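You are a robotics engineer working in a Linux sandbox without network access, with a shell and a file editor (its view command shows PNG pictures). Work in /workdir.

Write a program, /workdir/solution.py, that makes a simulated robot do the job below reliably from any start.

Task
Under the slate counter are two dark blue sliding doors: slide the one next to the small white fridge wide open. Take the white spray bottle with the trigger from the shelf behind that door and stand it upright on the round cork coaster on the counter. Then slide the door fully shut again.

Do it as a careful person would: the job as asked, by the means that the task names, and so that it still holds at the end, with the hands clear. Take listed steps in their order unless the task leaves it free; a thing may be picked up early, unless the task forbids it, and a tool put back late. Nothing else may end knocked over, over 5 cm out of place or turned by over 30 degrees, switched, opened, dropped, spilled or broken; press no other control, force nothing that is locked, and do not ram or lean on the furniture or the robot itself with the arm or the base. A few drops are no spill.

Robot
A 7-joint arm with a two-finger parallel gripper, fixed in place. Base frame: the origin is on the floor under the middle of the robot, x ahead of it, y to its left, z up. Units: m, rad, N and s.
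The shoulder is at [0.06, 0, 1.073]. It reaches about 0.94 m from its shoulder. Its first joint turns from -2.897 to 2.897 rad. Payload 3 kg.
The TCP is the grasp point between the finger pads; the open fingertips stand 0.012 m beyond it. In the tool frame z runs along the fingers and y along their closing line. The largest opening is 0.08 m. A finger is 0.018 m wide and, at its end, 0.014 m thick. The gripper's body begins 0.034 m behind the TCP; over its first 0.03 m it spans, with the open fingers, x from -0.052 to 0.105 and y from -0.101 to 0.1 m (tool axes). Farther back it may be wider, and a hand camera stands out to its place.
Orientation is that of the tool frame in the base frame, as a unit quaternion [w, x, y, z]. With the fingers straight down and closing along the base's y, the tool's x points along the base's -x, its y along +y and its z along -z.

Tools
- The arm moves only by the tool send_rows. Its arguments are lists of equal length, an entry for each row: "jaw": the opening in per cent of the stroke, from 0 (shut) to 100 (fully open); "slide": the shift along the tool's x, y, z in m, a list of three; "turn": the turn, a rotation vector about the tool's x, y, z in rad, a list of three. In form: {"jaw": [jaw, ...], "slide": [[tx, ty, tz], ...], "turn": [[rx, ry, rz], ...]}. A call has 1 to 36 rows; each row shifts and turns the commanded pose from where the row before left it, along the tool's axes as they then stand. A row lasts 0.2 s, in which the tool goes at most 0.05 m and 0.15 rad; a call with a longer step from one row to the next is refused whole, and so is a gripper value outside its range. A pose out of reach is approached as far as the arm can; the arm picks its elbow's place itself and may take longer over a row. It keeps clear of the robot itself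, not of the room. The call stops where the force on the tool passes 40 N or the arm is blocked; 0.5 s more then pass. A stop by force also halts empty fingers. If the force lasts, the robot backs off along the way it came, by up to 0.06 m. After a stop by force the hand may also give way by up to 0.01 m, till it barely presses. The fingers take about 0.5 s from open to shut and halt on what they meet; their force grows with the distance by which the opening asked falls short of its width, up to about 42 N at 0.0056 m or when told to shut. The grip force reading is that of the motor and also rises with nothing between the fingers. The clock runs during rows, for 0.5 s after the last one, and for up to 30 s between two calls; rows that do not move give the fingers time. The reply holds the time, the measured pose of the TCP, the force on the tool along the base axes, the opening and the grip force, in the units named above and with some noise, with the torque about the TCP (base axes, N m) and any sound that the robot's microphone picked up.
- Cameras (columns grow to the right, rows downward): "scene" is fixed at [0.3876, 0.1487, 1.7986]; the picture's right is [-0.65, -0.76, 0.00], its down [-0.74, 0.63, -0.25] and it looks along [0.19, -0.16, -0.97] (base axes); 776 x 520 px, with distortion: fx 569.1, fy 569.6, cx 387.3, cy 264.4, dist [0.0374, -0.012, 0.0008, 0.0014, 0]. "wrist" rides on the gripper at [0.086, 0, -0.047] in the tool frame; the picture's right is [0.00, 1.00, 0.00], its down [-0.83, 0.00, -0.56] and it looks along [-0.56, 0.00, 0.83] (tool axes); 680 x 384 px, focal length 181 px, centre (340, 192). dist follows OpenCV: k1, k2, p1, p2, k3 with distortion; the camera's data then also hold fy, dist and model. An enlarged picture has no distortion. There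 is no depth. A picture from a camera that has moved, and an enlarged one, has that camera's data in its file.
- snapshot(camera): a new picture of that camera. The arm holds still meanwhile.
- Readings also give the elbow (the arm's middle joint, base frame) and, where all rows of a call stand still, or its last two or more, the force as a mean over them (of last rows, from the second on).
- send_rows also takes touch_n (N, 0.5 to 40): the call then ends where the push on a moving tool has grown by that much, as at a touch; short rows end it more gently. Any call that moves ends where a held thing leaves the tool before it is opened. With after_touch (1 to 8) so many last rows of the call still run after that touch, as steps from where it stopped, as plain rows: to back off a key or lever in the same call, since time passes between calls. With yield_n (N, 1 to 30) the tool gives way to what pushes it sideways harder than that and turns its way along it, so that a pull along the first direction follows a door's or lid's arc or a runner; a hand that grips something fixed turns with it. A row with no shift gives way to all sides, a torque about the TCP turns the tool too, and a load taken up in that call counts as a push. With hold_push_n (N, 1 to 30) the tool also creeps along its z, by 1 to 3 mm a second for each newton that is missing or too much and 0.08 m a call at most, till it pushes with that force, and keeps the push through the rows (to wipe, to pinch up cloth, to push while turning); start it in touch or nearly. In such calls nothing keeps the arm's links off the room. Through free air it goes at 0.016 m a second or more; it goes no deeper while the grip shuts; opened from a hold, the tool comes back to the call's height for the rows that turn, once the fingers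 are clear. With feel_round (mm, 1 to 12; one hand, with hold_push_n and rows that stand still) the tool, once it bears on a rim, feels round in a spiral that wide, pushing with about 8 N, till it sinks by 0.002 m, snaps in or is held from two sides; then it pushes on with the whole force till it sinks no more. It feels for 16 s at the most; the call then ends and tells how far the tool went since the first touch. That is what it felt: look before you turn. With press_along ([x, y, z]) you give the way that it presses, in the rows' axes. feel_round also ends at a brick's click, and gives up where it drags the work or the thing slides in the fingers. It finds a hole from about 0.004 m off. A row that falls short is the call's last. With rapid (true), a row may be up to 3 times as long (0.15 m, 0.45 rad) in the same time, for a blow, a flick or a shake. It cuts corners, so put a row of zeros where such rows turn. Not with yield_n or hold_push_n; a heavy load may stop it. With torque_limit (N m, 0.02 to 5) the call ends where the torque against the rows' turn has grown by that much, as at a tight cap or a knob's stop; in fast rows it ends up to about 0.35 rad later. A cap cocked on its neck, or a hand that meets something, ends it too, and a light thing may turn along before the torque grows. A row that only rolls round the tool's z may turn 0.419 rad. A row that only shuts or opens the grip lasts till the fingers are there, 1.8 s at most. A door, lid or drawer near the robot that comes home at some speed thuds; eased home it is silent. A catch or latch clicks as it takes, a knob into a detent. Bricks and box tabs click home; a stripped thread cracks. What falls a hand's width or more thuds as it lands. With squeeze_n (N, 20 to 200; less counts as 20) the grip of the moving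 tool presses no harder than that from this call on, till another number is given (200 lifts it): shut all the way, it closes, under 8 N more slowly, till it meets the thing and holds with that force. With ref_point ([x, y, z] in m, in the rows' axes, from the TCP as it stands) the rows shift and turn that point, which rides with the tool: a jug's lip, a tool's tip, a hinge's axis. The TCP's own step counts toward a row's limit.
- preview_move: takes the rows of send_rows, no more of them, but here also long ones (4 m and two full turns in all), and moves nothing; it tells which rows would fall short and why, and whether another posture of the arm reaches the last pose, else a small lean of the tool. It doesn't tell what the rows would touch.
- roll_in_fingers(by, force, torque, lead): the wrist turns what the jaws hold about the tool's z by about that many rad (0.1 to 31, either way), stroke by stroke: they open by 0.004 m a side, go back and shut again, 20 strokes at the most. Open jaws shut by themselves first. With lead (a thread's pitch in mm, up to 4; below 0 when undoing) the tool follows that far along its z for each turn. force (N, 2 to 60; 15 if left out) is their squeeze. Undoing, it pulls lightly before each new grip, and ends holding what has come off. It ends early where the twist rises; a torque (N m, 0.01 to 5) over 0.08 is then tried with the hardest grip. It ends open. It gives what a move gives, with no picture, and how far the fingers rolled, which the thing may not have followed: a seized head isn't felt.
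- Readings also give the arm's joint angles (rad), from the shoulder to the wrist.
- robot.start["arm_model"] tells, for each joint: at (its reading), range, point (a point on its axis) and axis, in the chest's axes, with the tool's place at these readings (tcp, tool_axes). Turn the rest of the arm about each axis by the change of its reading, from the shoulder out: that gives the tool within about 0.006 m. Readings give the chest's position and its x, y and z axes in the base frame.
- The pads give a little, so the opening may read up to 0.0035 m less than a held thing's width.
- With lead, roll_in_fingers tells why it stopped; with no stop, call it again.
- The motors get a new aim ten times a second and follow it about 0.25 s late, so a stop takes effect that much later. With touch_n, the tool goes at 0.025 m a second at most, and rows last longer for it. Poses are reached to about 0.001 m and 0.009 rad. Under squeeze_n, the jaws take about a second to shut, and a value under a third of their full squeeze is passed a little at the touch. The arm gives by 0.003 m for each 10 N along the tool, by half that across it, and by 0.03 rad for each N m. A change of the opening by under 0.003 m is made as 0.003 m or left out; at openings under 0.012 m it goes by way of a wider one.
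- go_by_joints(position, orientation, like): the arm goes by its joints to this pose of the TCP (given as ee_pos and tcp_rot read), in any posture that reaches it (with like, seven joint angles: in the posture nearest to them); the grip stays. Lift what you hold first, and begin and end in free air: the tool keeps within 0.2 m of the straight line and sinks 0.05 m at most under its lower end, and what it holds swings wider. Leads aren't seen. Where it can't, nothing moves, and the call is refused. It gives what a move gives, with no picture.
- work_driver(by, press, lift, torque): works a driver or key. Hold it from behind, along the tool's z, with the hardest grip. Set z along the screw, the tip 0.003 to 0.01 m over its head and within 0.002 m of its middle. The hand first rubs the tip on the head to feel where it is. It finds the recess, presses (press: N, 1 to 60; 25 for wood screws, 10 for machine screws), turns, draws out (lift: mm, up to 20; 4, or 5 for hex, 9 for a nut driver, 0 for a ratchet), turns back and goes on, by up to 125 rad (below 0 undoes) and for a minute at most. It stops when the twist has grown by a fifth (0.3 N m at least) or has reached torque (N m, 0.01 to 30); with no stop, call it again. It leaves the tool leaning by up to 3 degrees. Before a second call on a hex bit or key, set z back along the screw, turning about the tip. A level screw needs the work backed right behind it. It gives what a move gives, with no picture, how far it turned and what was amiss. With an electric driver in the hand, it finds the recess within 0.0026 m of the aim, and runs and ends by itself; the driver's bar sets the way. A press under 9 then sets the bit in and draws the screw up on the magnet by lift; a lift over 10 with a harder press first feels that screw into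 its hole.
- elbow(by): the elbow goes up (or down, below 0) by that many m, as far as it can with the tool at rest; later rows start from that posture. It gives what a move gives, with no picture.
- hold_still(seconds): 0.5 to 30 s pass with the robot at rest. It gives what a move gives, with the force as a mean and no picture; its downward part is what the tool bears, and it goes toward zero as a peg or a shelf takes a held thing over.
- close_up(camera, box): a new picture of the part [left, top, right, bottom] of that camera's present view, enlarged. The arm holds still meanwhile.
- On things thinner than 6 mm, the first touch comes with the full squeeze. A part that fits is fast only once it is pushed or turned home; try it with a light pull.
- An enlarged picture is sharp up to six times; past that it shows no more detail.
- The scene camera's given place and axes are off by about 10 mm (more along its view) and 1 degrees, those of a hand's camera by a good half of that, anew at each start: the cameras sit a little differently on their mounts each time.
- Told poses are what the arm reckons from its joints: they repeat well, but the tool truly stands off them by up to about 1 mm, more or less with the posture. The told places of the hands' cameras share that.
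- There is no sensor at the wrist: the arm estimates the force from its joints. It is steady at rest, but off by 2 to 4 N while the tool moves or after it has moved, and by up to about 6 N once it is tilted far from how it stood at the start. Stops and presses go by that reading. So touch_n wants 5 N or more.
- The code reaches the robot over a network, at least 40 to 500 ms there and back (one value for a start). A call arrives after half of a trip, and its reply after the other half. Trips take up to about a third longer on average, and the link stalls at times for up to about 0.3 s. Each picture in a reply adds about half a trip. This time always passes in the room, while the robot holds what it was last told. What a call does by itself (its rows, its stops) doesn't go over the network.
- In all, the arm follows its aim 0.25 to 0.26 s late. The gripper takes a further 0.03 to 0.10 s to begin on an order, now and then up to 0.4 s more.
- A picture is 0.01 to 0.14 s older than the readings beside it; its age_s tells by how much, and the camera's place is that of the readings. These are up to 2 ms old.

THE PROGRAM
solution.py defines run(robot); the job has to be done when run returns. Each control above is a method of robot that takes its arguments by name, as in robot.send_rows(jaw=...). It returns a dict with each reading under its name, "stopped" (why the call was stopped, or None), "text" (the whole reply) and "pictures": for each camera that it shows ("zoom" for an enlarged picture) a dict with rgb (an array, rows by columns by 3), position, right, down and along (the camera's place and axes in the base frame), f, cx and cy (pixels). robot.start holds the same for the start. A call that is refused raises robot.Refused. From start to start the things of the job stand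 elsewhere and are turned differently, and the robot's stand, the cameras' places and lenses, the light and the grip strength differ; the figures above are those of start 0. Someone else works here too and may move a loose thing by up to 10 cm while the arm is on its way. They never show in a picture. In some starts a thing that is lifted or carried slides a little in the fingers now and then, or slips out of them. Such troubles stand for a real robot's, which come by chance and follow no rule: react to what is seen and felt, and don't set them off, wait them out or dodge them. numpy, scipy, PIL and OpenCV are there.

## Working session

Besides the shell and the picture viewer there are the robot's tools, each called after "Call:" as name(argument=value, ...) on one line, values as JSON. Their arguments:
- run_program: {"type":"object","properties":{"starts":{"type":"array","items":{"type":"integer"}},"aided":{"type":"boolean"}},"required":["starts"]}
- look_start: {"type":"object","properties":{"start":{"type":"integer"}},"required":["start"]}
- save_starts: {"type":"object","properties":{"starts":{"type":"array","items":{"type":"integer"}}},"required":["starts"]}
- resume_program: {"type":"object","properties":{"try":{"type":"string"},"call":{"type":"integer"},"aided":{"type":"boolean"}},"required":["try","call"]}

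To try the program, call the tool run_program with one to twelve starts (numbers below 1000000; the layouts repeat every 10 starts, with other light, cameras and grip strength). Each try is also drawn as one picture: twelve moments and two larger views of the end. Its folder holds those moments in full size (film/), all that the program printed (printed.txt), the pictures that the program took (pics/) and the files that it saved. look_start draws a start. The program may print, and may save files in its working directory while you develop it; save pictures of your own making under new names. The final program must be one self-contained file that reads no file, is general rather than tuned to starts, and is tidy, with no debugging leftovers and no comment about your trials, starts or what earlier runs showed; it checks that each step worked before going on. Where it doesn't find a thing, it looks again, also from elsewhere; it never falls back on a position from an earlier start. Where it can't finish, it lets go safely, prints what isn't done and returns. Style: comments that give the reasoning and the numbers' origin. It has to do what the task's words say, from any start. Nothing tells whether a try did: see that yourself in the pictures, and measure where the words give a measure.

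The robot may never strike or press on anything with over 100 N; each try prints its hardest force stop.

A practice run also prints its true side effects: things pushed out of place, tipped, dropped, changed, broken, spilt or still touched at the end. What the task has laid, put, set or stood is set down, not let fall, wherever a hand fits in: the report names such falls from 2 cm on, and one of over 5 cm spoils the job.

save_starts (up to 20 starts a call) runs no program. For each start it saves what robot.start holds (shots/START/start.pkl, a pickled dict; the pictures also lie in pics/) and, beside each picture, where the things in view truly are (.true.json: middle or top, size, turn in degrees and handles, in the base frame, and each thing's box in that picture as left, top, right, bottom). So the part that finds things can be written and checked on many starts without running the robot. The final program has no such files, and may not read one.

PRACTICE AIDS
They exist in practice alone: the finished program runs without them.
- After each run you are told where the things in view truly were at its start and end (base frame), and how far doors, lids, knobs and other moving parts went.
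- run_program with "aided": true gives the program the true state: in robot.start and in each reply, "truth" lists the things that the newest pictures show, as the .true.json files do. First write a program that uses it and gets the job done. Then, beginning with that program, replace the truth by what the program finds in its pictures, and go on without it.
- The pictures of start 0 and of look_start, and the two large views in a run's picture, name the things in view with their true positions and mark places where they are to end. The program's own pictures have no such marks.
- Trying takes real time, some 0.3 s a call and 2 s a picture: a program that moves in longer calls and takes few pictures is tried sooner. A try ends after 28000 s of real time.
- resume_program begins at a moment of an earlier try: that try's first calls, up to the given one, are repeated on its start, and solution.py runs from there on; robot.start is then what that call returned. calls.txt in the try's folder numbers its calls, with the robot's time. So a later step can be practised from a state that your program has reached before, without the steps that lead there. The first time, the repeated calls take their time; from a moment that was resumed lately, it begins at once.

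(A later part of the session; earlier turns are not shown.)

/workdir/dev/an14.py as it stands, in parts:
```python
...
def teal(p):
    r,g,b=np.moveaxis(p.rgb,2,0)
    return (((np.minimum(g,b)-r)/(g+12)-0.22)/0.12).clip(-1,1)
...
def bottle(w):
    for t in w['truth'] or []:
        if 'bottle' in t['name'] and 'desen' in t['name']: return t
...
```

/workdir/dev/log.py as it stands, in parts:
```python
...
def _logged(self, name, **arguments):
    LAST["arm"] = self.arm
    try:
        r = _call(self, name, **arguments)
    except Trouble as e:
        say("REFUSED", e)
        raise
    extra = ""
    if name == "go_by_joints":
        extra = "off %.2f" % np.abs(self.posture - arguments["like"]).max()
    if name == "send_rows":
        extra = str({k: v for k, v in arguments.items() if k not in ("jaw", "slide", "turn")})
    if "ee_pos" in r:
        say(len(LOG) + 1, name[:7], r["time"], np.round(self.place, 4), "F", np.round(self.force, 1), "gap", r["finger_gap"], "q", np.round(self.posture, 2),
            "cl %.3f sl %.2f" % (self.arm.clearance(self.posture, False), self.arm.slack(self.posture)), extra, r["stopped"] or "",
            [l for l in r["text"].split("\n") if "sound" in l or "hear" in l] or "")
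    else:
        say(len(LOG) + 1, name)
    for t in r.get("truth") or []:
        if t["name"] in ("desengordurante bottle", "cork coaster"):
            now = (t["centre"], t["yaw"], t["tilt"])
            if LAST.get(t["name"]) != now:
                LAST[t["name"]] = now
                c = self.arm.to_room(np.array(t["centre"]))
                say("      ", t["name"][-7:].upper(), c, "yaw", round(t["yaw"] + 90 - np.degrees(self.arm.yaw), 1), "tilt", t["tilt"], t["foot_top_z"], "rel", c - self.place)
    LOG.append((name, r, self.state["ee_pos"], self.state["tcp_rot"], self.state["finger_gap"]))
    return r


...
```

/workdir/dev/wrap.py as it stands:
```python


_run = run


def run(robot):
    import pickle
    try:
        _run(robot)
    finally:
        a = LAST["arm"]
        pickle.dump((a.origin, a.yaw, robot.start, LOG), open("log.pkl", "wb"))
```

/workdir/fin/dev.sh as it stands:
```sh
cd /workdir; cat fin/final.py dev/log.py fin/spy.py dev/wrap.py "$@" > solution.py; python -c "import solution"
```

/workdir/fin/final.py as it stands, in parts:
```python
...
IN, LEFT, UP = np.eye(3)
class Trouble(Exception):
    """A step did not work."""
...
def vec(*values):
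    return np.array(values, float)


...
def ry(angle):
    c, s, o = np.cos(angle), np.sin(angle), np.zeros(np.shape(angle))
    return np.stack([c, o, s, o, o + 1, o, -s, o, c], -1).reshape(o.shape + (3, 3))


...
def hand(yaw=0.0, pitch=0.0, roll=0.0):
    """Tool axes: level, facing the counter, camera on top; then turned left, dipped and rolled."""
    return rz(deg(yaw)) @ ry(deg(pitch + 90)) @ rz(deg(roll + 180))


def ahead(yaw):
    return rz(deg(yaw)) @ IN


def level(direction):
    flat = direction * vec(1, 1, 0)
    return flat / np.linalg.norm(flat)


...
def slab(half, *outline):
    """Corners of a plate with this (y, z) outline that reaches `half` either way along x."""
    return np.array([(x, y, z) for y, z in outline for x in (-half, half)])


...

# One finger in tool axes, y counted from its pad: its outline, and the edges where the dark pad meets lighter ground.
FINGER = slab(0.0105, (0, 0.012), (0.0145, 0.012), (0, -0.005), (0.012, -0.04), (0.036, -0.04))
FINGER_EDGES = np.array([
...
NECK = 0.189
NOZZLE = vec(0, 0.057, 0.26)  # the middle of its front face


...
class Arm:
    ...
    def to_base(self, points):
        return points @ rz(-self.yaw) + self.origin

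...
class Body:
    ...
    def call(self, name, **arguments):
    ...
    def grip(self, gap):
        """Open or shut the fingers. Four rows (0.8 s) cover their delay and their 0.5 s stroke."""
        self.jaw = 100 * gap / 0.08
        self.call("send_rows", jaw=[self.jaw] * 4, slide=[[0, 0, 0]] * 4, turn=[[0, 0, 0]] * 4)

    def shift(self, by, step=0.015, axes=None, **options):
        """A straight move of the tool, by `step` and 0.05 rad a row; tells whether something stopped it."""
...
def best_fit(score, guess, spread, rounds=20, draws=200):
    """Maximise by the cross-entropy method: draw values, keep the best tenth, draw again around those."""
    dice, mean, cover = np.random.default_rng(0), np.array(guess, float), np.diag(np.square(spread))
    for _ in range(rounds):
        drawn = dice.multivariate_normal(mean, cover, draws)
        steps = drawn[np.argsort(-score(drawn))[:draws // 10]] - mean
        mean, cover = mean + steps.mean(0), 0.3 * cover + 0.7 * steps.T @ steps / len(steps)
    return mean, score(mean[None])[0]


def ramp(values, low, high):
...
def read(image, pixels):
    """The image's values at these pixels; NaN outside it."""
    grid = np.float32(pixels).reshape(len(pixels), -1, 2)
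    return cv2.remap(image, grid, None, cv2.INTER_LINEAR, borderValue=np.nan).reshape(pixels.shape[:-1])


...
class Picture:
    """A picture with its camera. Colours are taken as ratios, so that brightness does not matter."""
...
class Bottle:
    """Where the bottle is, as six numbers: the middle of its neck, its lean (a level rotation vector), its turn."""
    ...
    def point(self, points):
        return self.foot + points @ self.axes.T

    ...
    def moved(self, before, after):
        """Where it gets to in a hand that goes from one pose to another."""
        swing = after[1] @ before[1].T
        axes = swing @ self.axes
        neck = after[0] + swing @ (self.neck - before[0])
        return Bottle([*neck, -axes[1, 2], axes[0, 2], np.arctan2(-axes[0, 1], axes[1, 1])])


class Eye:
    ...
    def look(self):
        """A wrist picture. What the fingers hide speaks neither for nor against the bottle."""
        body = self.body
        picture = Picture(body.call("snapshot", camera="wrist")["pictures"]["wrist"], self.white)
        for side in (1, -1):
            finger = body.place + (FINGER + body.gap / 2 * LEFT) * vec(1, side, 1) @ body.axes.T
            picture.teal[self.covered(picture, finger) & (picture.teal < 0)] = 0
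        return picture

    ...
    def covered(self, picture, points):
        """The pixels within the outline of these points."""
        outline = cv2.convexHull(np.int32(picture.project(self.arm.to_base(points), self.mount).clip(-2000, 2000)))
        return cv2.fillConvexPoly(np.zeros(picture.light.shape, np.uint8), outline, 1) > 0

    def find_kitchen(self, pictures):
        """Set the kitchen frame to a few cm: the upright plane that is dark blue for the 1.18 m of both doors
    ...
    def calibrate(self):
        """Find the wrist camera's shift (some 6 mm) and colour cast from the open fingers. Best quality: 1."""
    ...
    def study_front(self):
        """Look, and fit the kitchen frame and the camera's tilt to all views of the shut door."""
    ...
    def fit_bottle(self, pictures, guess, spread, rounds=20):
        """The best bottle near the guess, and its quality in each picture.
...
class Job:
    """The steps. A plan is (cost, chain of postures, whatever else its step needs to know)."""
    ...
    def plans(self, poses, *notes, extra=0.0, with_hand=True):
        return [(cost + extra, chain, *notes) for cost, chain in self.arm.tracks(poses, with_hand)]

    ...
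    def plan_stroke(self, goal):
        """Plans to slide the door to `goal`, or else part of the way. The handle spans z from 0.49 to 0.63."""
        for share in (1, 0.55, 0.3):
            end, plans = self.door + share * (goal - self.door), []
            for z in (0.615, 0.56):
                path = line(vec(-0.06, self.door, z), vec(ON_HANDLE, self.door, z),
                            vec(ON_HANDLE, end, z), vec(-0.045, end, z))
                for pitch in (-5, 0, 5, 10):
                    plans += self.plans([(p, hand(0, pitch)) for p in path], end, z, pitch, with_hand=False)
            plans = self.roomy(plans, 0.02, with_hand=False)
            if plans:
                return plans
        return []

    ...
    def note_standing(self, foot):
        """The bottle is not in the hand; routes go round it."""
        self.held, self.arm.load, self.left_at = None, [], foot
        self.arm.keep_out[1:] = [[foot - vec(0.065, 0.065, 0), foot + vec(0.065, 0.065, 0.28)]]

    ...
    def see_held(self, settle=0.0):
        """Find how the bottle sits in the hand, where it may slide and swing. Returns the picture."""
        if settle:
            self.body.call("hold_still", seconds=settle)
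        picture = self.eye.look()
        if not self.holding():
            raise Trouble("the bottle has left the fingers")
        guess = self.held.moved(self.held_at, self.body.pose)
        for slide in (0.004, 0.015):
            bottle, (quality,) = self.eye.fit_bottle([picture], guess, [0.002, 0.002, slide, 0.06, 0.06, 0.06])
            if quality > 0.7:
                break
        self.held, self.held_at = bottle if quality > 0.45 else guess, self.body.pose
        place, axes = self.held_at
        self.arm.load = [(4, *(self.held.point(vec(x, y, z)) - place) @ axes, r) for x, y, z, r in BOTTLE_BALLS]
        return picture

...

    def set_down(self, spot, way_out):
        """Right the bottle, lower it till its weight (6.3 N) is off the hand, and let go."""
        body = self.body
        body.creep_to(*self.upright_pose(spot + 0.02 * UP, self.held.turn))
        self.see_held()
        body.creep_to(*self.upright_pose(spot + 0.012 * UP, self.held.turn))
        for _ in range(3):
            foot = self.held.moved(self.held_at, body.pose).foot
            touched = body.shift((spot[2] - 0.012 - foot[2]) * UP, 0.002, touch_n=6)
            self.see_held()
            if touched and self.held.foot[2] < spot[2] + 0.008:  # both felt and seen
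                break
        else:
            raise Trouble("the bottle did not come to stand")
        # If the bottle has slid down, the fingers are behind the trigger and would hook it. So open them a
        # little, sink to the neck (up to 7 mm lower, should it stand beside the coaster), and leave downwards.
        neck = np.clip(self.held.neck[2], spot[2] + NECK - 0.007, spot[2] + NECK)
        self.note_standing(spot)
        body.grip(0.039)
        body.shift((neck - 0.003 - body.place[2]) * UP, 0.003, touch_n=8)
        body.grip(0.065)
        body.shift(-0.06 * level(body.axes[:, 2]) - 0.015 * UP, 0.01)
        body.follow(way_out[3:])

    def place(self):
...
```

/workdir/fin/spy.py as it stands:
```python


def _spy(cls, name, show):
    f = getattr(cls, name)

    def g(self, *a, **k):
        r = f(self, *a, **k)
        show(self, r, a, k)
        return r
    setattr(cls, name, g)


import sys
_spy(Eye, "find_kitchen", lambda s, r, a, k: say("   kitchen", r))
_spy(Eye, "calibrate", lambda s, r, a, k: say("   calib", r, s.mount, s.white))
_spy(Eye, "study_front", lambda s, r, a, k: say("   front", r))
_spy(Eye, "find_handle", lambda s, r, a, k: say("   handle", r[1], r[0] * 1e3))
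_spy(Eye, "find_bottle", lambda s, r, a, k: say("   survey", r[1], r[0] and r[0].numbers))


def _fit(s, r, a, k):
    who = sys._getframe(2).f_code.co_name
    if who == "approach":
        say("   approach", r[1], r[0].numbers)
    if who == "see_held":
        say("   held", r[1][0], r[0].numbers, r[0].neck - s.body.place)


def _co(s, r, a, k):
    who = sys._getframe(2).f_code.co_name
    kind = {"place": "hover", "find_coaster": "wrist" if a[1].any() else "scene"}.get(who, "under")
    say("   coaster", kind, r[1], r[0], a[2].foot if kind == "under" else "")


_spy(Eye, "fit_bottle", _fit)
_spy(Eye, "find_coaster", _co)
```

Call:
resume_program(try="017_start108", call=92, aided=true)

```text
start 108: the program ran to its end; ended at 150 s after 15 calls; force stops 0; side effects: degreaser is still touched; picture: runs/024_start108/film.png
truly, at the start (base frame, m): shelf cupboard sliding door middle [0.416, 0.444, 0.441], slid to 0.0 (shut 0.0, open 0.54); cork coaster middle [0.557, 0.539, 0.913], turned 98.0 degrees
truly, at the end (base frame, m): shelf cupboard sliding door middle [0.034, 0.826, 0.441], slid to 0.54 (shut 0.0, open 0.54); desengordurante bottle middle [0.478, 0.547, 1.116], turned -36.0 degrees; desengordurante bottle trigger middle [0.448, 0.57, 1.206], turned to -0.0 degrees (shut 0.0, open 20.0); lid middle [0.424, 0.806, 1.143], turned -65.0 degrees; salt crock lid middle [0.629, 0.728, 1.025], turned -135.0 degrees; dish soap bottle middle [0.424, 0.806, 1.029], turned -65.0 degrees; salt crock middle [0.629, 0.728, 0.945], turned -135.0 degrees; small basket middle [0.75, 0.608, 0.985], turned -135.0 degrees; vinegar bottle middle [0.523, 0.948, 1.01], turned -65.0 degrees
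truly, parts that move: shelf cupboard sliding door slides from 0 (shut) to 540 (open) mm: 0 at the start, 0 to 540 on the way, 540 at the end; small fridge door turns from 0 (shut) to 112 (open) degrees: 0 at the start, 0 to 0 on the way, 0 at the end; sink cupboard sliding door slides from 0 (shut) to 540 (open) mm: 0 at the start, 0 to 0 on the way, 0 at the end; desengordurante bottle trigger turns from 0 (shut) to 20 (open) degrees: -0 at the start, -0 to -0 on the way, -0 at the end
start     0.029 F [ 1.5  2.6 -5.4] tcp [-0.0047 -0.0011  1.181 ] c [0.    0.    1.117] pivot in tool [ 0.0493 -0.0346 -0.005 ] -36.0 tilt 5 0.979 
7.053526047018242
level     0.029 F [ 1.8  1.6 -6.5] tcp [-0.004  -0.0011  1.1812] c [-0.0071 -0.      1.117 ] pivot in tool [ 0.0492 -0.0338 -0.0047] -36.0 tilt 2 0.981 
20.2
go0       0.029 F [ 1.1  2.9 -5.5] tcp [ 0.0153 -0.0413  1.1804] c [ 0.0121 -0.0403  1.116 ] pivot in tool [ 0.0491 -0.0343 -0.0045] -36.0 tilt 2 0.98 
140.7 18.9
go1       0.029 F [ 2.   3.7 -6.5] tcp [ 0.0353 -0.0813  1.1795] c [ 0.0348 -0.0799  1.115 ] pivot in tool [ 0.049  -0.034  -0.0054] -38.0 tilt 1 0.979 
142.2 19.1
go2       0.029 F [ 1.3  3.3 -6.6] tcp [ 0.0545 -0.1218  1.1809] c [ 0.0546 -0.1208  1.117 ] pivot in tool [ 0.0486 -0.0343 -0.0056] -37.0 tilt 1 0.981 
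143.7 20.4
go3       0.029 F [ 0.9  2.2 -6.1] tcp [ 0.0744 -0.1616  1.1807] c [ 0.0745 -0.1604  1.117 ] pivot in tool [ 0.0487 -0.0345 -0.0056] -38.0 tilt 1 0.981 
145.2 19.7
go4       0.029 F [ 1.3  3.1 -5.3] tcp [ 0.0945 -0.2022  1.1801] c [ 0.0922 -0.2007  1.116 ] pivot in tool [ 0.0484 -0.0339 -0.0074] -36.0 tilt 1 0.98 
146.7 20.5
go5       0.029 F [ 1.3  2.6 -5.8] tcp [ 0.115  -0.2413  1.1804] c [ 0.1128 -0.241   1.116 ] pivot in tool [ 0.0491 -0.0336 -0.0078] -36.0 tilt 1 0.98 
149.2 20.1
```

```bash
cd /workdir && cp fin/final.py fin/final_v1.py && python - <<'E'
s=open('fin/final.py').read()
def rep(a,b):
    global s
    assert s.count(a)==1,(s.count(a),a)
    s=s.replace(a,b)
rep('''    """Maximise by the cross-entropy method: draw values, keep the best tenth, draw again around those."""
    dice, mean, cover = np.random.default_rng(0), np.array(guess, float), np.diag(np.square(spread))
    for _ in range(rounds):
        drawn = dice.multivariate_normal(mean, cover, draws)
''','''    """Maximise by the cross-entropy method: draw values, keep the best tenth, draw again around those.

    It stays within six spreads of the guess: farther off, a good score would be a chance likeness.
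    """
    dice, mean, cover = np.random.default_rng(0), np.array(guess, float), np.diag(np.square(spread))
    low, high = mean - 6 * np.array(spread), mean + 6 * np.array(spread)
    for _ in range(rounds):
        drawn = dice.multivariate_normal(mean, cover, draws).clip(low, high)
''')
rep('''# One finger in tool axes, y counted from its pad: its outline, and the edges where the dark pad meets lighter ground.
''','''PALM = slab(0.02, (-0.1, -0.034), (0.1, -0.034), (-0.1, -0.06), (0.1, -0.06))  # in tool axes
# One finger in tool axes, y counted from its pad: its outline, and the edges where the dark pad meets lighter ground.
''')
rep('''        """A wrist picture. What the fingers hide speaks neither for nor against the bottle."""
        body = self.body
        picture = Picture(body.call("snapshot", camera="wrist")["pictures"]["wrist"], self.white)
        for side in (1, -1):
            finger = body.place + (FINGER + body.gap / 2 * LEFT) * vec(1, side, 1) @ body.axes.T
            picture.teal[self.covered(picture, finger) & (picture.teal < 0)] = 0
''','''        """A wrist picture. What the hand hides speaks neither for nor against the bottle."""
        body = self.body
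        picture = Picture(body.call("snapshot", camera="wrist")["pictures"]["wrist"], self.white)
        finger = FINGER + body.gap / 2 * LEFT
        for part in (finger, finger * vec(1, -1, 1), PALM):
            picture.teal[self.covered(picture, body.place + part @ body.axes.T) & (picture.teal < 0)] = 0
''')
rep('''NOZZLE = vec(0, 0.057, 0.26)  # the middle of its front face
''','''# If the grip fails for a moment, the collar may slip off the pads towards the palm. The bottle then drops till a
# finger is wedged between collar and trigger: its neck is this far in and down, and the fingers shut to 0.024.
WEDGED_IN, WEDGED_DOWN, WEDGED_GAP = 0.014, 0.029, 0.027
NOZZLE = vec(0, 0.057, 0.26)  # the middle of its front face
''')
rep('''        guess = self.held.moved(self.held_at, self.body.pose)
        for slide in (0.004, 0.015):
            bottle, (quality,) = self.eye.fit_bottle([picture], guess, [0.002, 0.002, slide, 0.06, 0.06, 0.06])
            if quality > 0.7:
                break
        self.held, self.held_at = bottle if quality > 0.45 else guess, self.body.pose
        place, axes = self.held_at
        self.arm.load''','''        place, axes = self.body.pose
        guess, swing = self.held.moved(self.held_at, (place, axes)), 0.06
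        if self.body.gap < WEDGED_GAP:
            swing = 0  # too little of it shows to tell a lean; it dropped plumb, and now it cannot swing
            if guess.neck[2] > place[2] - 0.7 * WEDGED_DOWN:
                guess = Bottle([*place - WEDGED_IN * level(axes[:, 2]) - WEDGED_DOWN * UP, 0, 0, guess.turn])
        for across, down, turn in ((0.002, 0.004, 0.06), (0.003, 0.01, 0.12)):
            bottle, (quality,) = self.eye.fit_bottle([picture], guess, [across, across, down, swing, swing, turn])
            if quality > 0.7:
                break
        self.held, self.held_at = bottle if quality > 0.45 else guess, (place, axes)
        self.arm.load''')
rep('''        # If the bottle has slid down, the fingers are behind the trigger and would hook it. So open them a
        # little, sink to the neck (up to 7 mm lower, should it stand beside the coaster), and leave downwards.
        neck = np.clip(self.held.neck[2], spot[2] + NECK - 0.007, spot[2] + NECK)
        self.note_standing(spot)
        body.grip(0.039)
        body.shift((neck - 0.003 - body.place[2]) * UP, 0.003, touch_n=8)
        body.grip(0.065)
''','''        # If the bottle has slid down, the fingers are behind the trigger and would hook it. So open them a
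        # little, sink to the neck (up to 7 mm lower, should it stand beside the coaster), and leave downwards.
        neck = vec(*self.held.neck[:2], np.clip(self.held.neck[2], spot[2] + NECK - 0.007, spot[2] + NECK))
        if body.gap < WEDGED_GAP:
            self.free_finger(neck)
        self.note_standing(spot)
        body.grip(0.039)
        body.shift((neck[2] - 0.003 - body.place[2]) * UP, 0.003, touch_n=8)
        body.grip(0.065)
''')
rep('''    def set_down(self, spot, way_out):
''','''    def free_finger(self, neck):
        """Pulling on a wedged finger would drag the bottle. So push it down, where the support takes the force
        (some 30 N), and slantwise, to keep the palm off the shoulder. If it sticks, rock the hand and push again."""
        body = self.body
        axes = body.axes
        body.grip(0.039)
        for rock in (0, 0.08, -0.05, 0.12):
            body.shift(np.zeros(3), axes=axes @ ry(rock))
            if not body.shift(neck - 0.002 * level(axes[:, 2]) - body.place, 0.002):
                return
        body.grip(0)
        raise Trouble("a finger is stuck behind the trigger")

    def set_down(self, spot, way_out):
''')
rep('''            for pitch in (-5, 0, 5, 10):
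                poses = [(p, hand(yaw, pitch)) for p in [*way_in, grasp - 0.02 * ahead(yaw), grasp, *way_out]]
                plans += self.plans(poses, len(way_in), yaw, pitch, extra=(askew / 40) ** 2 + (pitch / 15) ** 2)
''','''            # On raised fingers a slipping bottle goes towards the palm, not off the tips. Raised more than
            # 5 degrees, the palm would meet its shoulder.
            for pitch in (-5, 0, 5, 10):
                poses = [(p, hand(yaw, pitch)) for p in [*way_in, grasp - 0.02 * ahead(yaw), grasp, *way_out]]
                plans += self.plans(poses, len(way_in), yaw, pitch, extra=(askew / 40) ** 2 + (pitch + 5) / 5)
''')
open('fin/final.py','w').write(s)
E
sed -i 's/"gap", r\["finger_gap"\], "q"/"gap", "%.4f" % r["finger_gap"], "ff", r["finger_force"], "q"/' dev/log.py
bash fin/dev.sh
cat > dev/replay.py <<'E'
# offline: rerun the vision of final.py on a logged try
import sys,pickle; sys.path.insert(0,'/workdir/fin')
from final import *
import final
np.set_printoptions(precision=4,suppress=True,linewidth=200)
class Rob:
    class Refused(Exception): pass
def load(run):
    o,y,st,L=pickle.load(open(f'/workdir/runs/{run}/log.pkl','rb'))
    r=Rob(); r.start=st; j=Job(r); b=j.body
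    def at(i):
        k=i
        while k>=1 and 'ee_pos' not in L[k-1][1]: k-=1
        b.state=L[k-1][1] if k else st
        b.call=lambda name,**kw: L[i-1][1]
    j.eye.find_kitchen([Picture(p) for p in st['pictures'].values()])
    z=[i for i,l in enumerate(L,1) if l[0]=='close_up'][0]; at(z); print('calib',j.eye.calibrate(),j.eye.mount)
    W=[i for i,l in enumerate(L,1) if l[0]=='snapshot' and 'wrist' in l[1]['pictures']]
    for i in W[:3]: at(i); q=j.eye.study_front()
    print('front',q,j.eye.mount,j.arm.origin-o,j.arm.yaw-y)
    j.arm.yaw=y
    return j,L,W,at
if __name__=='__main__':
    for run,first,neck,calls in (('017_start102',51,[0.2132,0.1341,0.6409,0.0213,-0.0016,0.0109],(51,57)),('017_start108',72,[0.2245,0.1148,0.6404,0.0158,0.0008,0.0201],(72,77,93,98,100,103))):
        j,L,W,at=load(run); at(first); j.held,j.held_at=Bottle(neck),j.body.pose
        f=j.eye.fit_bottle
        def g(*a,**k):
            r=f(*a,**k); print('     q',r[1]); return r
        j.eye.fit_bottle=g
        for i in calls:
            at(i); j.see_held(); print(run,i,j.body.gap,j.held.numbers,(j.held.neck-j.body.place)@j.body.axes,'centre',j.arm.to_base(j.held.point(vec(0,0,0.135))))
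E
python dev/replay.py
```

```text
calib 0.752158 [-0.0005 -0.0051  0.002   0.      0.      0.0146]
front 4.2251702526832675 [-0.0005 -0.0051  0.002  -0.0094  0.0048  0.0161] [0. 0. 0.] 0.0008376705288128949
     q [np.float64(0.8329849757233452)]
017_start102 51 0.0301 [ 0.2132  0.1341  0.6409  0.0212 -0.0014  0.0112] [-0.0018 -0.0007  0.0031] centre [ 0.6857 -0.3777  0.5869]
     q [np.float64(0.9280304716668304)]
017_start102 57 0.0241 [ 0.0043  0.1699  0.6293  0.      0.     -0.3546] [-0.0285 -0.0007 -0.019 ] centre [ 0.5625 -0.2054  0.5753]
calib 0.6334113 [-0.0048 -0.0012 -0.0064  0.      0.     -0.0061]
front 3.968885150031249 [-0.0048 -0.0012 -0.0064  0.0052  0.0071 -0.0035] [0. 0. 0.] -0.008939778339943527
     q [np.float64(0.9365905157410273)]
017_start108 72 0.0301 [0.2245 0.1148 0.6404 0.0156 0.0011 0.0202] [-0.0026 -0.0012  0.0035] centre [0.6809 0.4661 0.5865]
     q [np.float64(0.9628981418377165)]
017_start108 77 0.0297 [0.0223 0.1492 0.6536 0.0198 0.0294 0.023 ] [-0.0061 -0.0007  0.0014] centre [0.5123 0.3465 0.5996]
     q [np.float64(0.9807203973014006)]
017_start108 93 0.029 [ 0.0221  0.5552  1.171  -0.0058 -0.0731  0.1702] [-0.0099  0.0002 -0.0007] centre [0.2301 0.6366 1.1171]
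     q [np.float64(0.9617915019452812)]
017_start108 98 0.0233 [ 0.1736  0.2608  1.1468  0.      0.     -0.6902] [-0.0269 -0.0001 -0.0184] centre [0.5423 0.5328 1.0928]
     q [np.float64(0.9622985767783353)]
017_start108 100 0.0233 [ 0.1842  0.254   1.1274  0.0272  0.07   -0.6923] [-0.0266 -0.0004 -0.0185] centre [0.5509 0.5338 1.0736]
     q [np.float64(0.9666784979360292)]
017_start108 103 0.0233 [ 0.182   0.2534  1.1067  0.0254  0.0748 -0.6949] [-0.0268 -0.0005 -0.0186] centre [0.5497 0.5316 1.0529]
```

```bash
cd /workdir && sed -i 's/WEDGED_GAP = 0.014, 0.029/WEDGED_GAP = 0.016, 0.029/' fin/final.py && bash fin/dev.sh
```

```text
(no output)
```

Call:
run_program(starts=[102,108,110,111,112,113,114,115,116,117,118,119])

```text
start 102: the program ran to its end; ended at 166 s after 121 calls; force stops 0; side effects: none; picture: runs/025_start102/film.png
truly, at the start (base frame, m): shelf cupboard sliding door middle [0.657, -0.133, 0.441], slid to 0.0 (shut 0.0, open 0.54); cork coaster middle [0.767, -0.264, 0.913], turned -152.0 degrees
truly, at the end (base frame, m): shelf cupboard sliding door middle [0.657, -0.133, 0.441], slid to 0.0 (shut 0.0, open 0.54); desengordurante bottle middle [0.77, -0.263, 1.051], turned -160.0 degrees; cork coaster middle [0.767, -0.264, 0.913], turned -152.0 degrees
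truly, parts that move: shelf cupboard sliding door slides from 0 (shut) to 540 (open) mm: 0 at the start, 0 to 540 on the way, 0 at the end; small fridge door turns from 0 (shut) to 112 (open) degrees: 0 at the start, 0 to 0 on the way, 0 at the end; sink cupboard sliding door slides from 0 (shut) to 540 (open) mm: 0 at the start, 0 to 0 on the way, 0 at the end; desengordurante bottle trigger turns from 0 (shut) to 20 (open) degrees: -0 at the start, -0 to -0 on the way, -0 at the end
Done: the bottle stands on the coaster and the door is shut.

start 108: the program ran to its end; ended at 238 s after 154 calls; force stops 0; side effects: none; picture: runs/025_start108/film.png
truly, at the start (base frame, m): shelf cupboard sliding door middle [0.416, 0.444, 0.441], slid to 0.0 (shut 0.0, open 0.54); cork coaster middle [0.557, 0.539, 0.913], turned 98.0 degrees
truly, at the end (base frame, m): shelf cupboard sliding door middle [0.416, 0.444, 0.441], slid to 0.0 (shut 0.0, open 0.54); desengordurante bottle middle [0.557, 0.54, 1.051], turned -84.0 degrees; cork coaster middle [0.557, 0.539, 0.913], turned 98.0 degrees; small fridge door middle [0.856, 0.0, 0.451], turned to 0.0 degrees (shut 0.0, open 112.0)
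truly, parts that move: shelf cupboard sliding door slides from 0 (shut) to 540 (open) mm: 0 at the start, 0 to 540 on the way, 0 at the end; small fridge door turns from 0 (shut) to 112 (open) degrees: 0 at the start, 0 to 0 on the way, 0 at the end; sink cupboard sliding door slides from 0 (shut) to 540 (open) mm: 0 at the start, 0 to 0 on the way, 0 at the end; desengordurante bottle trigger turns from 0 (shut) to 20 (open) degrees: -0 at the start, -0 to -0 on the way, -0 at the end
Done: the bottle stands on the coaster and the door is shut.

start 110: the program ran to its end; ended at 199 s after 121 calls; force stops 0; side effects: none; picture: runs/025_start110/film.png
truly, at the start (base frame, m): shelf cupboard sliding door middle [0.659, 0.07, 0.441], slid to 0.0 (shut 0.0, open 0.54); cork coaster middle [0.733, 0.03, 0.913], turned 102.0 degrees
truly, at the end (base frame, m): shelf cupboard sliding door middle [0.659, 0.07, 0.441], slid to -0.0 (shut 0.0, open 0.54); desengordurante bottle middle [0.739, 0.03, 1.051], turned -124.0 degrees; cork coaster middle [0.733, 0.03, 0.913], turned 102.0 degrees; small fridge door middle [0.655, -0.556, 0.451], turned to 0.0 degrees (shut 0.0, open 112.0)
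truly, parts that move: shelf cupboard sliding door slides from 0 (shut) to 540 (open) mm: 0 at the start, 0 to 540 on the way, -0 at the end; small fridge door turns from 0 (shut) to 112 (open) degrees: 0 at the start, 0 to 0 on the way, 0 at the end; sink cupboard sliding door slides from 0 (shut) to 540 (open) mm: 0 at the start, 0 to 0 on the way, 0 at the end; desengordurante bottle trigger turns from 0 (shut) to 20 (open) degrees: -0 at the start, -0 to -0 on the way, -0 at the end
Done: the bottle stands on the coaster and the door is shut.

start 111: the program ran to its end; ended at 233 s after 145 calls; force stops 0; side effects: none; picture: runs/025_start111/film.png
truly, at the start (base frame, m): shelf cupboard sliding door middle [0.487, 0.303, 0.441], slid to 0.0 (shut 0.0, open 0.54); cork coaster middle [0.623, 0.392, 0.913], turned 115.0 degrees; lid middle [0.495, 0.665, 1.143], turned -65.0 degrees
truly, at the end (base frame, m): shelf cupboard sliding door middle [0.487, 0.303, 0.441], slid to -0.0 (shut 0.0, open 0.54); desengordurante bottle middle [0.626, 0.398, 1.051], turned -79.0 degrees; cork coaster middle [0.623, 0.392, 0.913], turned 115.0 degrees; small fridge door middle [0.927, -0.142, 0.451], turned to 0.0 degrees (shut 0.0, open 112.0)
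truly, parts that move: shelf cupboard sliding door slides from 0 (shut) to 540 (open) mm: 0 at the start, 0 to 540 on the way, -0 at the end; small fridge door turns from 0 (shut) to 112 (open) degrees: 0 at the start, 0 to 0 on the way, 0 at the end; sink cupboard sliding door slides from 0 (shut) to 540 (open) mm: 0 at the start, 0 to 0 on the way, 0 at the end; desengordurante bottle trigger turns from 0 (shut) to 20 (open) degrees: -0 at the start, -0 to -0 on the way, -0 at the end
Done: the bottle stands on the coaster and the door is shut.

start 112: the program ran to its end; ended at 158 s after 113 calls; force stops 0; side effects: none; picture: runs/025_start112/film.png
truly, at the start (base frame, m): shelf cupboard sliding door middle [0.657, -0.133, 0.441], slid to 0.0 (shut 0.0, open 0.54); cork coaster middle [0.767, -0.264, 0.913], turned -152.0 degrees
truly, at the end (base frame, m): shelf cupboard sliding door middle [0.657, -0.133, 0.441], slid to 0.0 (shut 0.0, open 0.54); desengordurante bottle middle [0.775, -0.264, 1.051], turned -143.0 degrees; cork coaster middle [0.766, -0.264, 0.913], turned -152.0 degrees
truly, parts that move: shelf cupboard sliding door slides from 0 (shut) to 540 (open) mm: 0 at the start, 0 to 540 on the way, 0 at the end; small fridge door turns from 0 (shut) to 112 (open) degrees: 0 at the start, 0 to 0 on the way, 0 at the end; sink cupboard sliding door slides from 0 (shut) to 540 (open) mm: 0 at the start, 0 to 0 on the way, 0 at the end; desengordurante bottle trigger turns from 0 (shut) to 20 (open) degrees: -0 at the start, -0 to -0 on the way, -0 at the end
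Done: the bottle stands on the coaster and the door is shut.

start 113: the program ran to its end; ended at 241 s after 151 calls; force stops 0; side effects: none; picture: runs/025_start113/film.png
truly, at the start (base frame, m): shelf cupboard sliding door middle [0.708, -0.08, 0.441], slid to 0.0 (shut 0.0, open 0.54); cork coaster middle [0.85, -0.11, 0.913], turned -1.0 degrees
truly, at the end (base frame, m): shelf cupboard sliding door middle [0.708, -0.08, 0.441], slid to 0.0 (shut 0.0, open 0.54); desengordurante bottle middle [0.856, -0.111, 1.051], turned -131.0 degrees; cork coaster middle [0.85, -0.11, 0.913], turned -2.0 degrees; small fridge door middle [0.705, -0.706, 0.451], turned to 0.0 degrees (shut 0.0, open 112.0)
truly, parts that move: shelf cupboard sliding door slides from 0 (shut) to 540 (open) mm: 0 at the start, 0 to 540 on the way, 0 at the end; small fridge door turns from 0 (shut) to 112 (open) degrees: 0 at the start, 0 to 0 on the way, 0 at the end; sink cupboard sliding door slides from 0 (shut) to 540 (open) mm: 0 at the start, 0 to 0 on the way, 0 at the end; desengordurante bottle trigger turns from 0 (shut) to 20 (open) degrees: -0 at the start, -0 to -0 on the way, -0 at the end
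Done: the bottle stands on the coaster and the door is shut.

start 114: the program ran to its end; ended at 182 s after 121 calls; force stops 0; side effects: none; picture: runs/025_start114/film.png
truly, at the start (base frame, m): shelf cupboard sliding door middle [0.658, 0.07, 0.441], slid to 0.0 (shut 0.0, open 0.54); cork coaster middle [0.774, 0.034, 0.913], turned 170.0 degrees
truly, at the end (base frame, m): shelf cupboard sliding door middle [0.658, 0.07, 0.441], slid to -0.0 (shut 0.0, open 0.54); desengordurante bottle middle [0.784, 0.034, 1.051], turned -113.0 degrees; cork coaster middle [0.774, 0.034, 0.913], turned 170.0 degrees; small fridge door middle [0.655, -0.556, 0.451], turned to 0.0 degrees (shut 0.0, open 112.0)
truly, parts that move: shelf cupboard sliding door slides from 0 (shut) to 540 (open) mm: 0 at the start, 0 to 540 on the way, -0 at the end; small fridge door turns from 0 (shut) to 112 (open) degrees: 0 at the start, 0 to 0 on the way, 0 at the end; sink cupboard sliding door slides from 0 (shut) to 540 (open) mm: 0 at the start, 0 to 0 on the way, 0 at the end; desengordurante bottle trigger turns from 0 (shut) to 20 (open) degrees: -0 at the start, -0 to -0 on the way, -0 at the end
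Done: the bottle stands on the coaster and the door is shut.

start 115: the program ran to its end; ended at 215 s after 134 calls; force stops 0; side effects: degreaser is still touched; picture: runs/025_start115/film.png
truly, at the start (base frame, m): shelf cupboard sliding door middle [0.708, 0.02, 0.441], slid to 0.0 (shut 0.0, open 0.54); cork coaster middle [0.777, 0.018, 0.913], turned 123.0 degrees
truly, at the end (base frame, m): shelf cupboard sliding door middle [0.708, 0.56, 0.441], slid to 0.54 (shut 0.0, open 0.54); desengordurante bottle middle [0.564, 0.362, 1.044], turned -79.0 degrees; cork coaster middle [0.777, 0.018, 0.913], turned 123.0 degrees; desengordurante bottle trigger middle [0.575, 0.404, 1.131], turned to -0.0 degrees (shut 0.0, open 20.0); scrubbing brush middle [0.725, 0.62, 0.922], turned -180.0 degrees; lid middle [0.97, 0.27, 1.143], turned -110.0 degrees; dish soap bottle middle [0.97, 0.27, 1.029], turned -110.0 degrees
truly, parts that move: shelf cupboard sliding door slides from 0 (shut) to 540 (open) mm: 0 at the start, 0 to 540 on the way, 540 at the end; small fridge door turns from 0 (shut) to 112 (open) degrees: 0 at the start, 0 to 0 on the way, 0 at the end; sink cupboard sliding door slides from 0 (shut) to 540 (open) mm: 0 at the start, 0 to 0 on the way, 0 at the end; desengordurante bottle trigger turns from 0 (shut) to 20 (open) degrees: -0 at the start, -0 to -0 on the way, -0 at the end
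Trying again: the coaster was not found
Trying again: the coaster was not found
Trying again: the bottle has left the fingers
Not done: stand the bottle on the coaster, slide the door shut, take the hand well clear (the bottle is not seen standing).

start 116: the program ran to its end; ended at 188 s after 133 calls; force stops 0; side effects: none; picture: runs/025_start116/film.png
truly, at the start (base frame, m): shelf cupboard sliding door middle [0.381, 0.551, 0.441], slid to 0.0 (shut 0.0, open 0.54); cork coaster middle [0.472, 0.641, 0.913], turned 113.0 degrees
truly, at the end (base frame, m): shelf cupboard sliding door middle [0.381, 0.551, 0.441], slid to -0.0 (shut 0.0, open 0.54); desengordurante bottle middle [0.478, 0.646, 1.051], turned -65.0 degrees; cork coaster middle [0.472, 0.641, 0.913], turned 113.0 degrees; small fridge door middle [0.821, 0.106, 0.451], turned to 0.0 degrees (shut 0.0, open 112.0)
truly, parts that move: shelf cupboard sliding door slides from 0 (shut) to 540 (open) mm: 0 at the start, 0 to 540 on the way, -0 at the end; small fridge door turns from 0 (shut) to 112 (open) degrees: 0 at the start, 0 to 0 on the way, 0 at the end; sink cupboard sliding door slides from 0 (shut) to 540 (open) mm: 0 at the start, 0 to 0 on the way, 0 at the end; desengordurante bottle trigger turns from 0 (shut) to 20 (open) degrees: -0 at the start, -0 to -0 on the way, -0 at the end
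Done: the bottle stands on the coaster and the door is shut.

start 117: the program ran to its end; ended at 255 s after 142 calls; force stops 0; side effects: none; picture: runs/025_start117/film.png
truly, at the start (base frame, m): shelf cupboard sliding door middle [0.659, 0.07, 0.441], slid to 0.0 (shut 0.0, open 0.54); cork coaster middle [0.81, 0.033, 0.913], turned 4.0 degrees
truly, at the end (base frame, m): shelf cupboard sliding door middle [0.659, 0.07, 0.441], slid to 0.0 (shut 0.0, open 0.54); desengordurante bottle middle [0.816, 0.039, 1.051], turned -113.0 degrees; cork coaster middle [0.81, 0.033, 0.913], turned 4.0 degrees
truly, parts that move: shelf cupboard sliding door slides from 0 (shut) to 540 (open) mm: 0 at the start, 0 to 540 on the way, 0 at the end; small fridge door turns from 0 (shut) to 112 (open) degrees: 0 at the start, 0 to 0 on the way, 0 at the end; sink cupboard sliding door slides from 0 (shut) to 540 (open) mm: 0 at the start, 0 to 0 on the way, 0 at the end; desengordurante bottle trigger turns from 0 (shut) to 20 (open) degrees: -0 at the start, -0 to -0 on the way, -0 at the end
Done: the bottle stands on the coaster and the door is shut.

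start 118: the program ran to its end; ended at 224 s after 147 calls; force stops 0; side effects: none; picture: runs/025_start118/film.png
truly, at the start (base frame, m): shelf cupboard sliding door middle [0.416, 0.445, 0.441], slid to 0.0 (shut 0.0, open 0.54); cork coaster middle [0.557, 0.539, 0.913], turned 98.0 degrees; lid middle [0.424, 0.806, 1.143], turned -65.0 degrees; dish soap bottle middle [0.424, 0.806, 1.029], turned -65.0 degrees
truly, at the end (base frame, m): shelf cupboard sliding door middle [0.416, 0.445, 0.441], slid to 0.0 (shut 0.0, open 0.54); desengordurante bottle middle [0.56, 0.542, 1.051], turned -66.0 degrees; cork coaster middle [0.557, 0.539, 0.913], turned 98.0 degrees; small fridge door middle [0.856, 0.0, 0.451], turned to 0.0 degrees (shut 0.0, open 112.0)
truly, parts that move: shelf cupboard sliding door slides from 0 (shut) to 540 (open) mm: 0 at the start, 0 to 540 on the way, 0 at the end; small fridge door turns from 0 (shut) to 112 (open) degrees: 0 at the start, 0 to 0 on the way, 0 at the end; sink cupboard sliding door slides from 0 (shut) to 540 (open) mm: 0 at the start, 0 to 0 on the way, 0 at the end; desengordurante bottle trigger turns from 0 (shut) to 20 (open) degrees: -0 at the start, -0 to -0 on the way, -0 at the end
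Done: the bottle stands on the coaster and the door is shut.

start 119: the program ran to its end; ended at 236 s after 126 calls; force stops 0; side effects: none; picture: runs/025_start119/film.png
truly, at the start (base frame, m): shelf cupboard sliding door middle [0.658, 0.02, 0.441], slid to 0.0 (shut 0.0, open 0.54); cork coaster middle [0.829, -0.01, 0.913], turned -53.0 degrees
truly, at the end (base frame, m): shelf cupboard sliding door middle [0.658, 0.02, 0.441], slid to -0.0 (shut 0.0, open 0.54); desengordurante bottle middle [0.838, -0.004, 1.051], turned -93.0 degrees; cork coaster middle [0.829, -0.01, 0.913], turned -53.0 degrees
truly, parts that move: shelf cupboard sliding door slides from 0 (shut) to 540 (open) mm: 0 at the start, 0 to 540 on the way, -0 at the end; small fridge door turns from 0 (shut) to 112 (open) degrees: 0 at the start, 0 to 0 on the way, 0 at the end; sink cupboard sliding door slides from 0 (shut) to 540 (open) mm: 0 at the start, 0 to 0 on the way, 0 at the end; desengordurante bottle trigger turns from 0 (shut) to 20 (open) degrees: -0 at the start, -0 to -0 on the way, -0 at the end
Done: the bottle stands on the coaster and the door is shut.
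```

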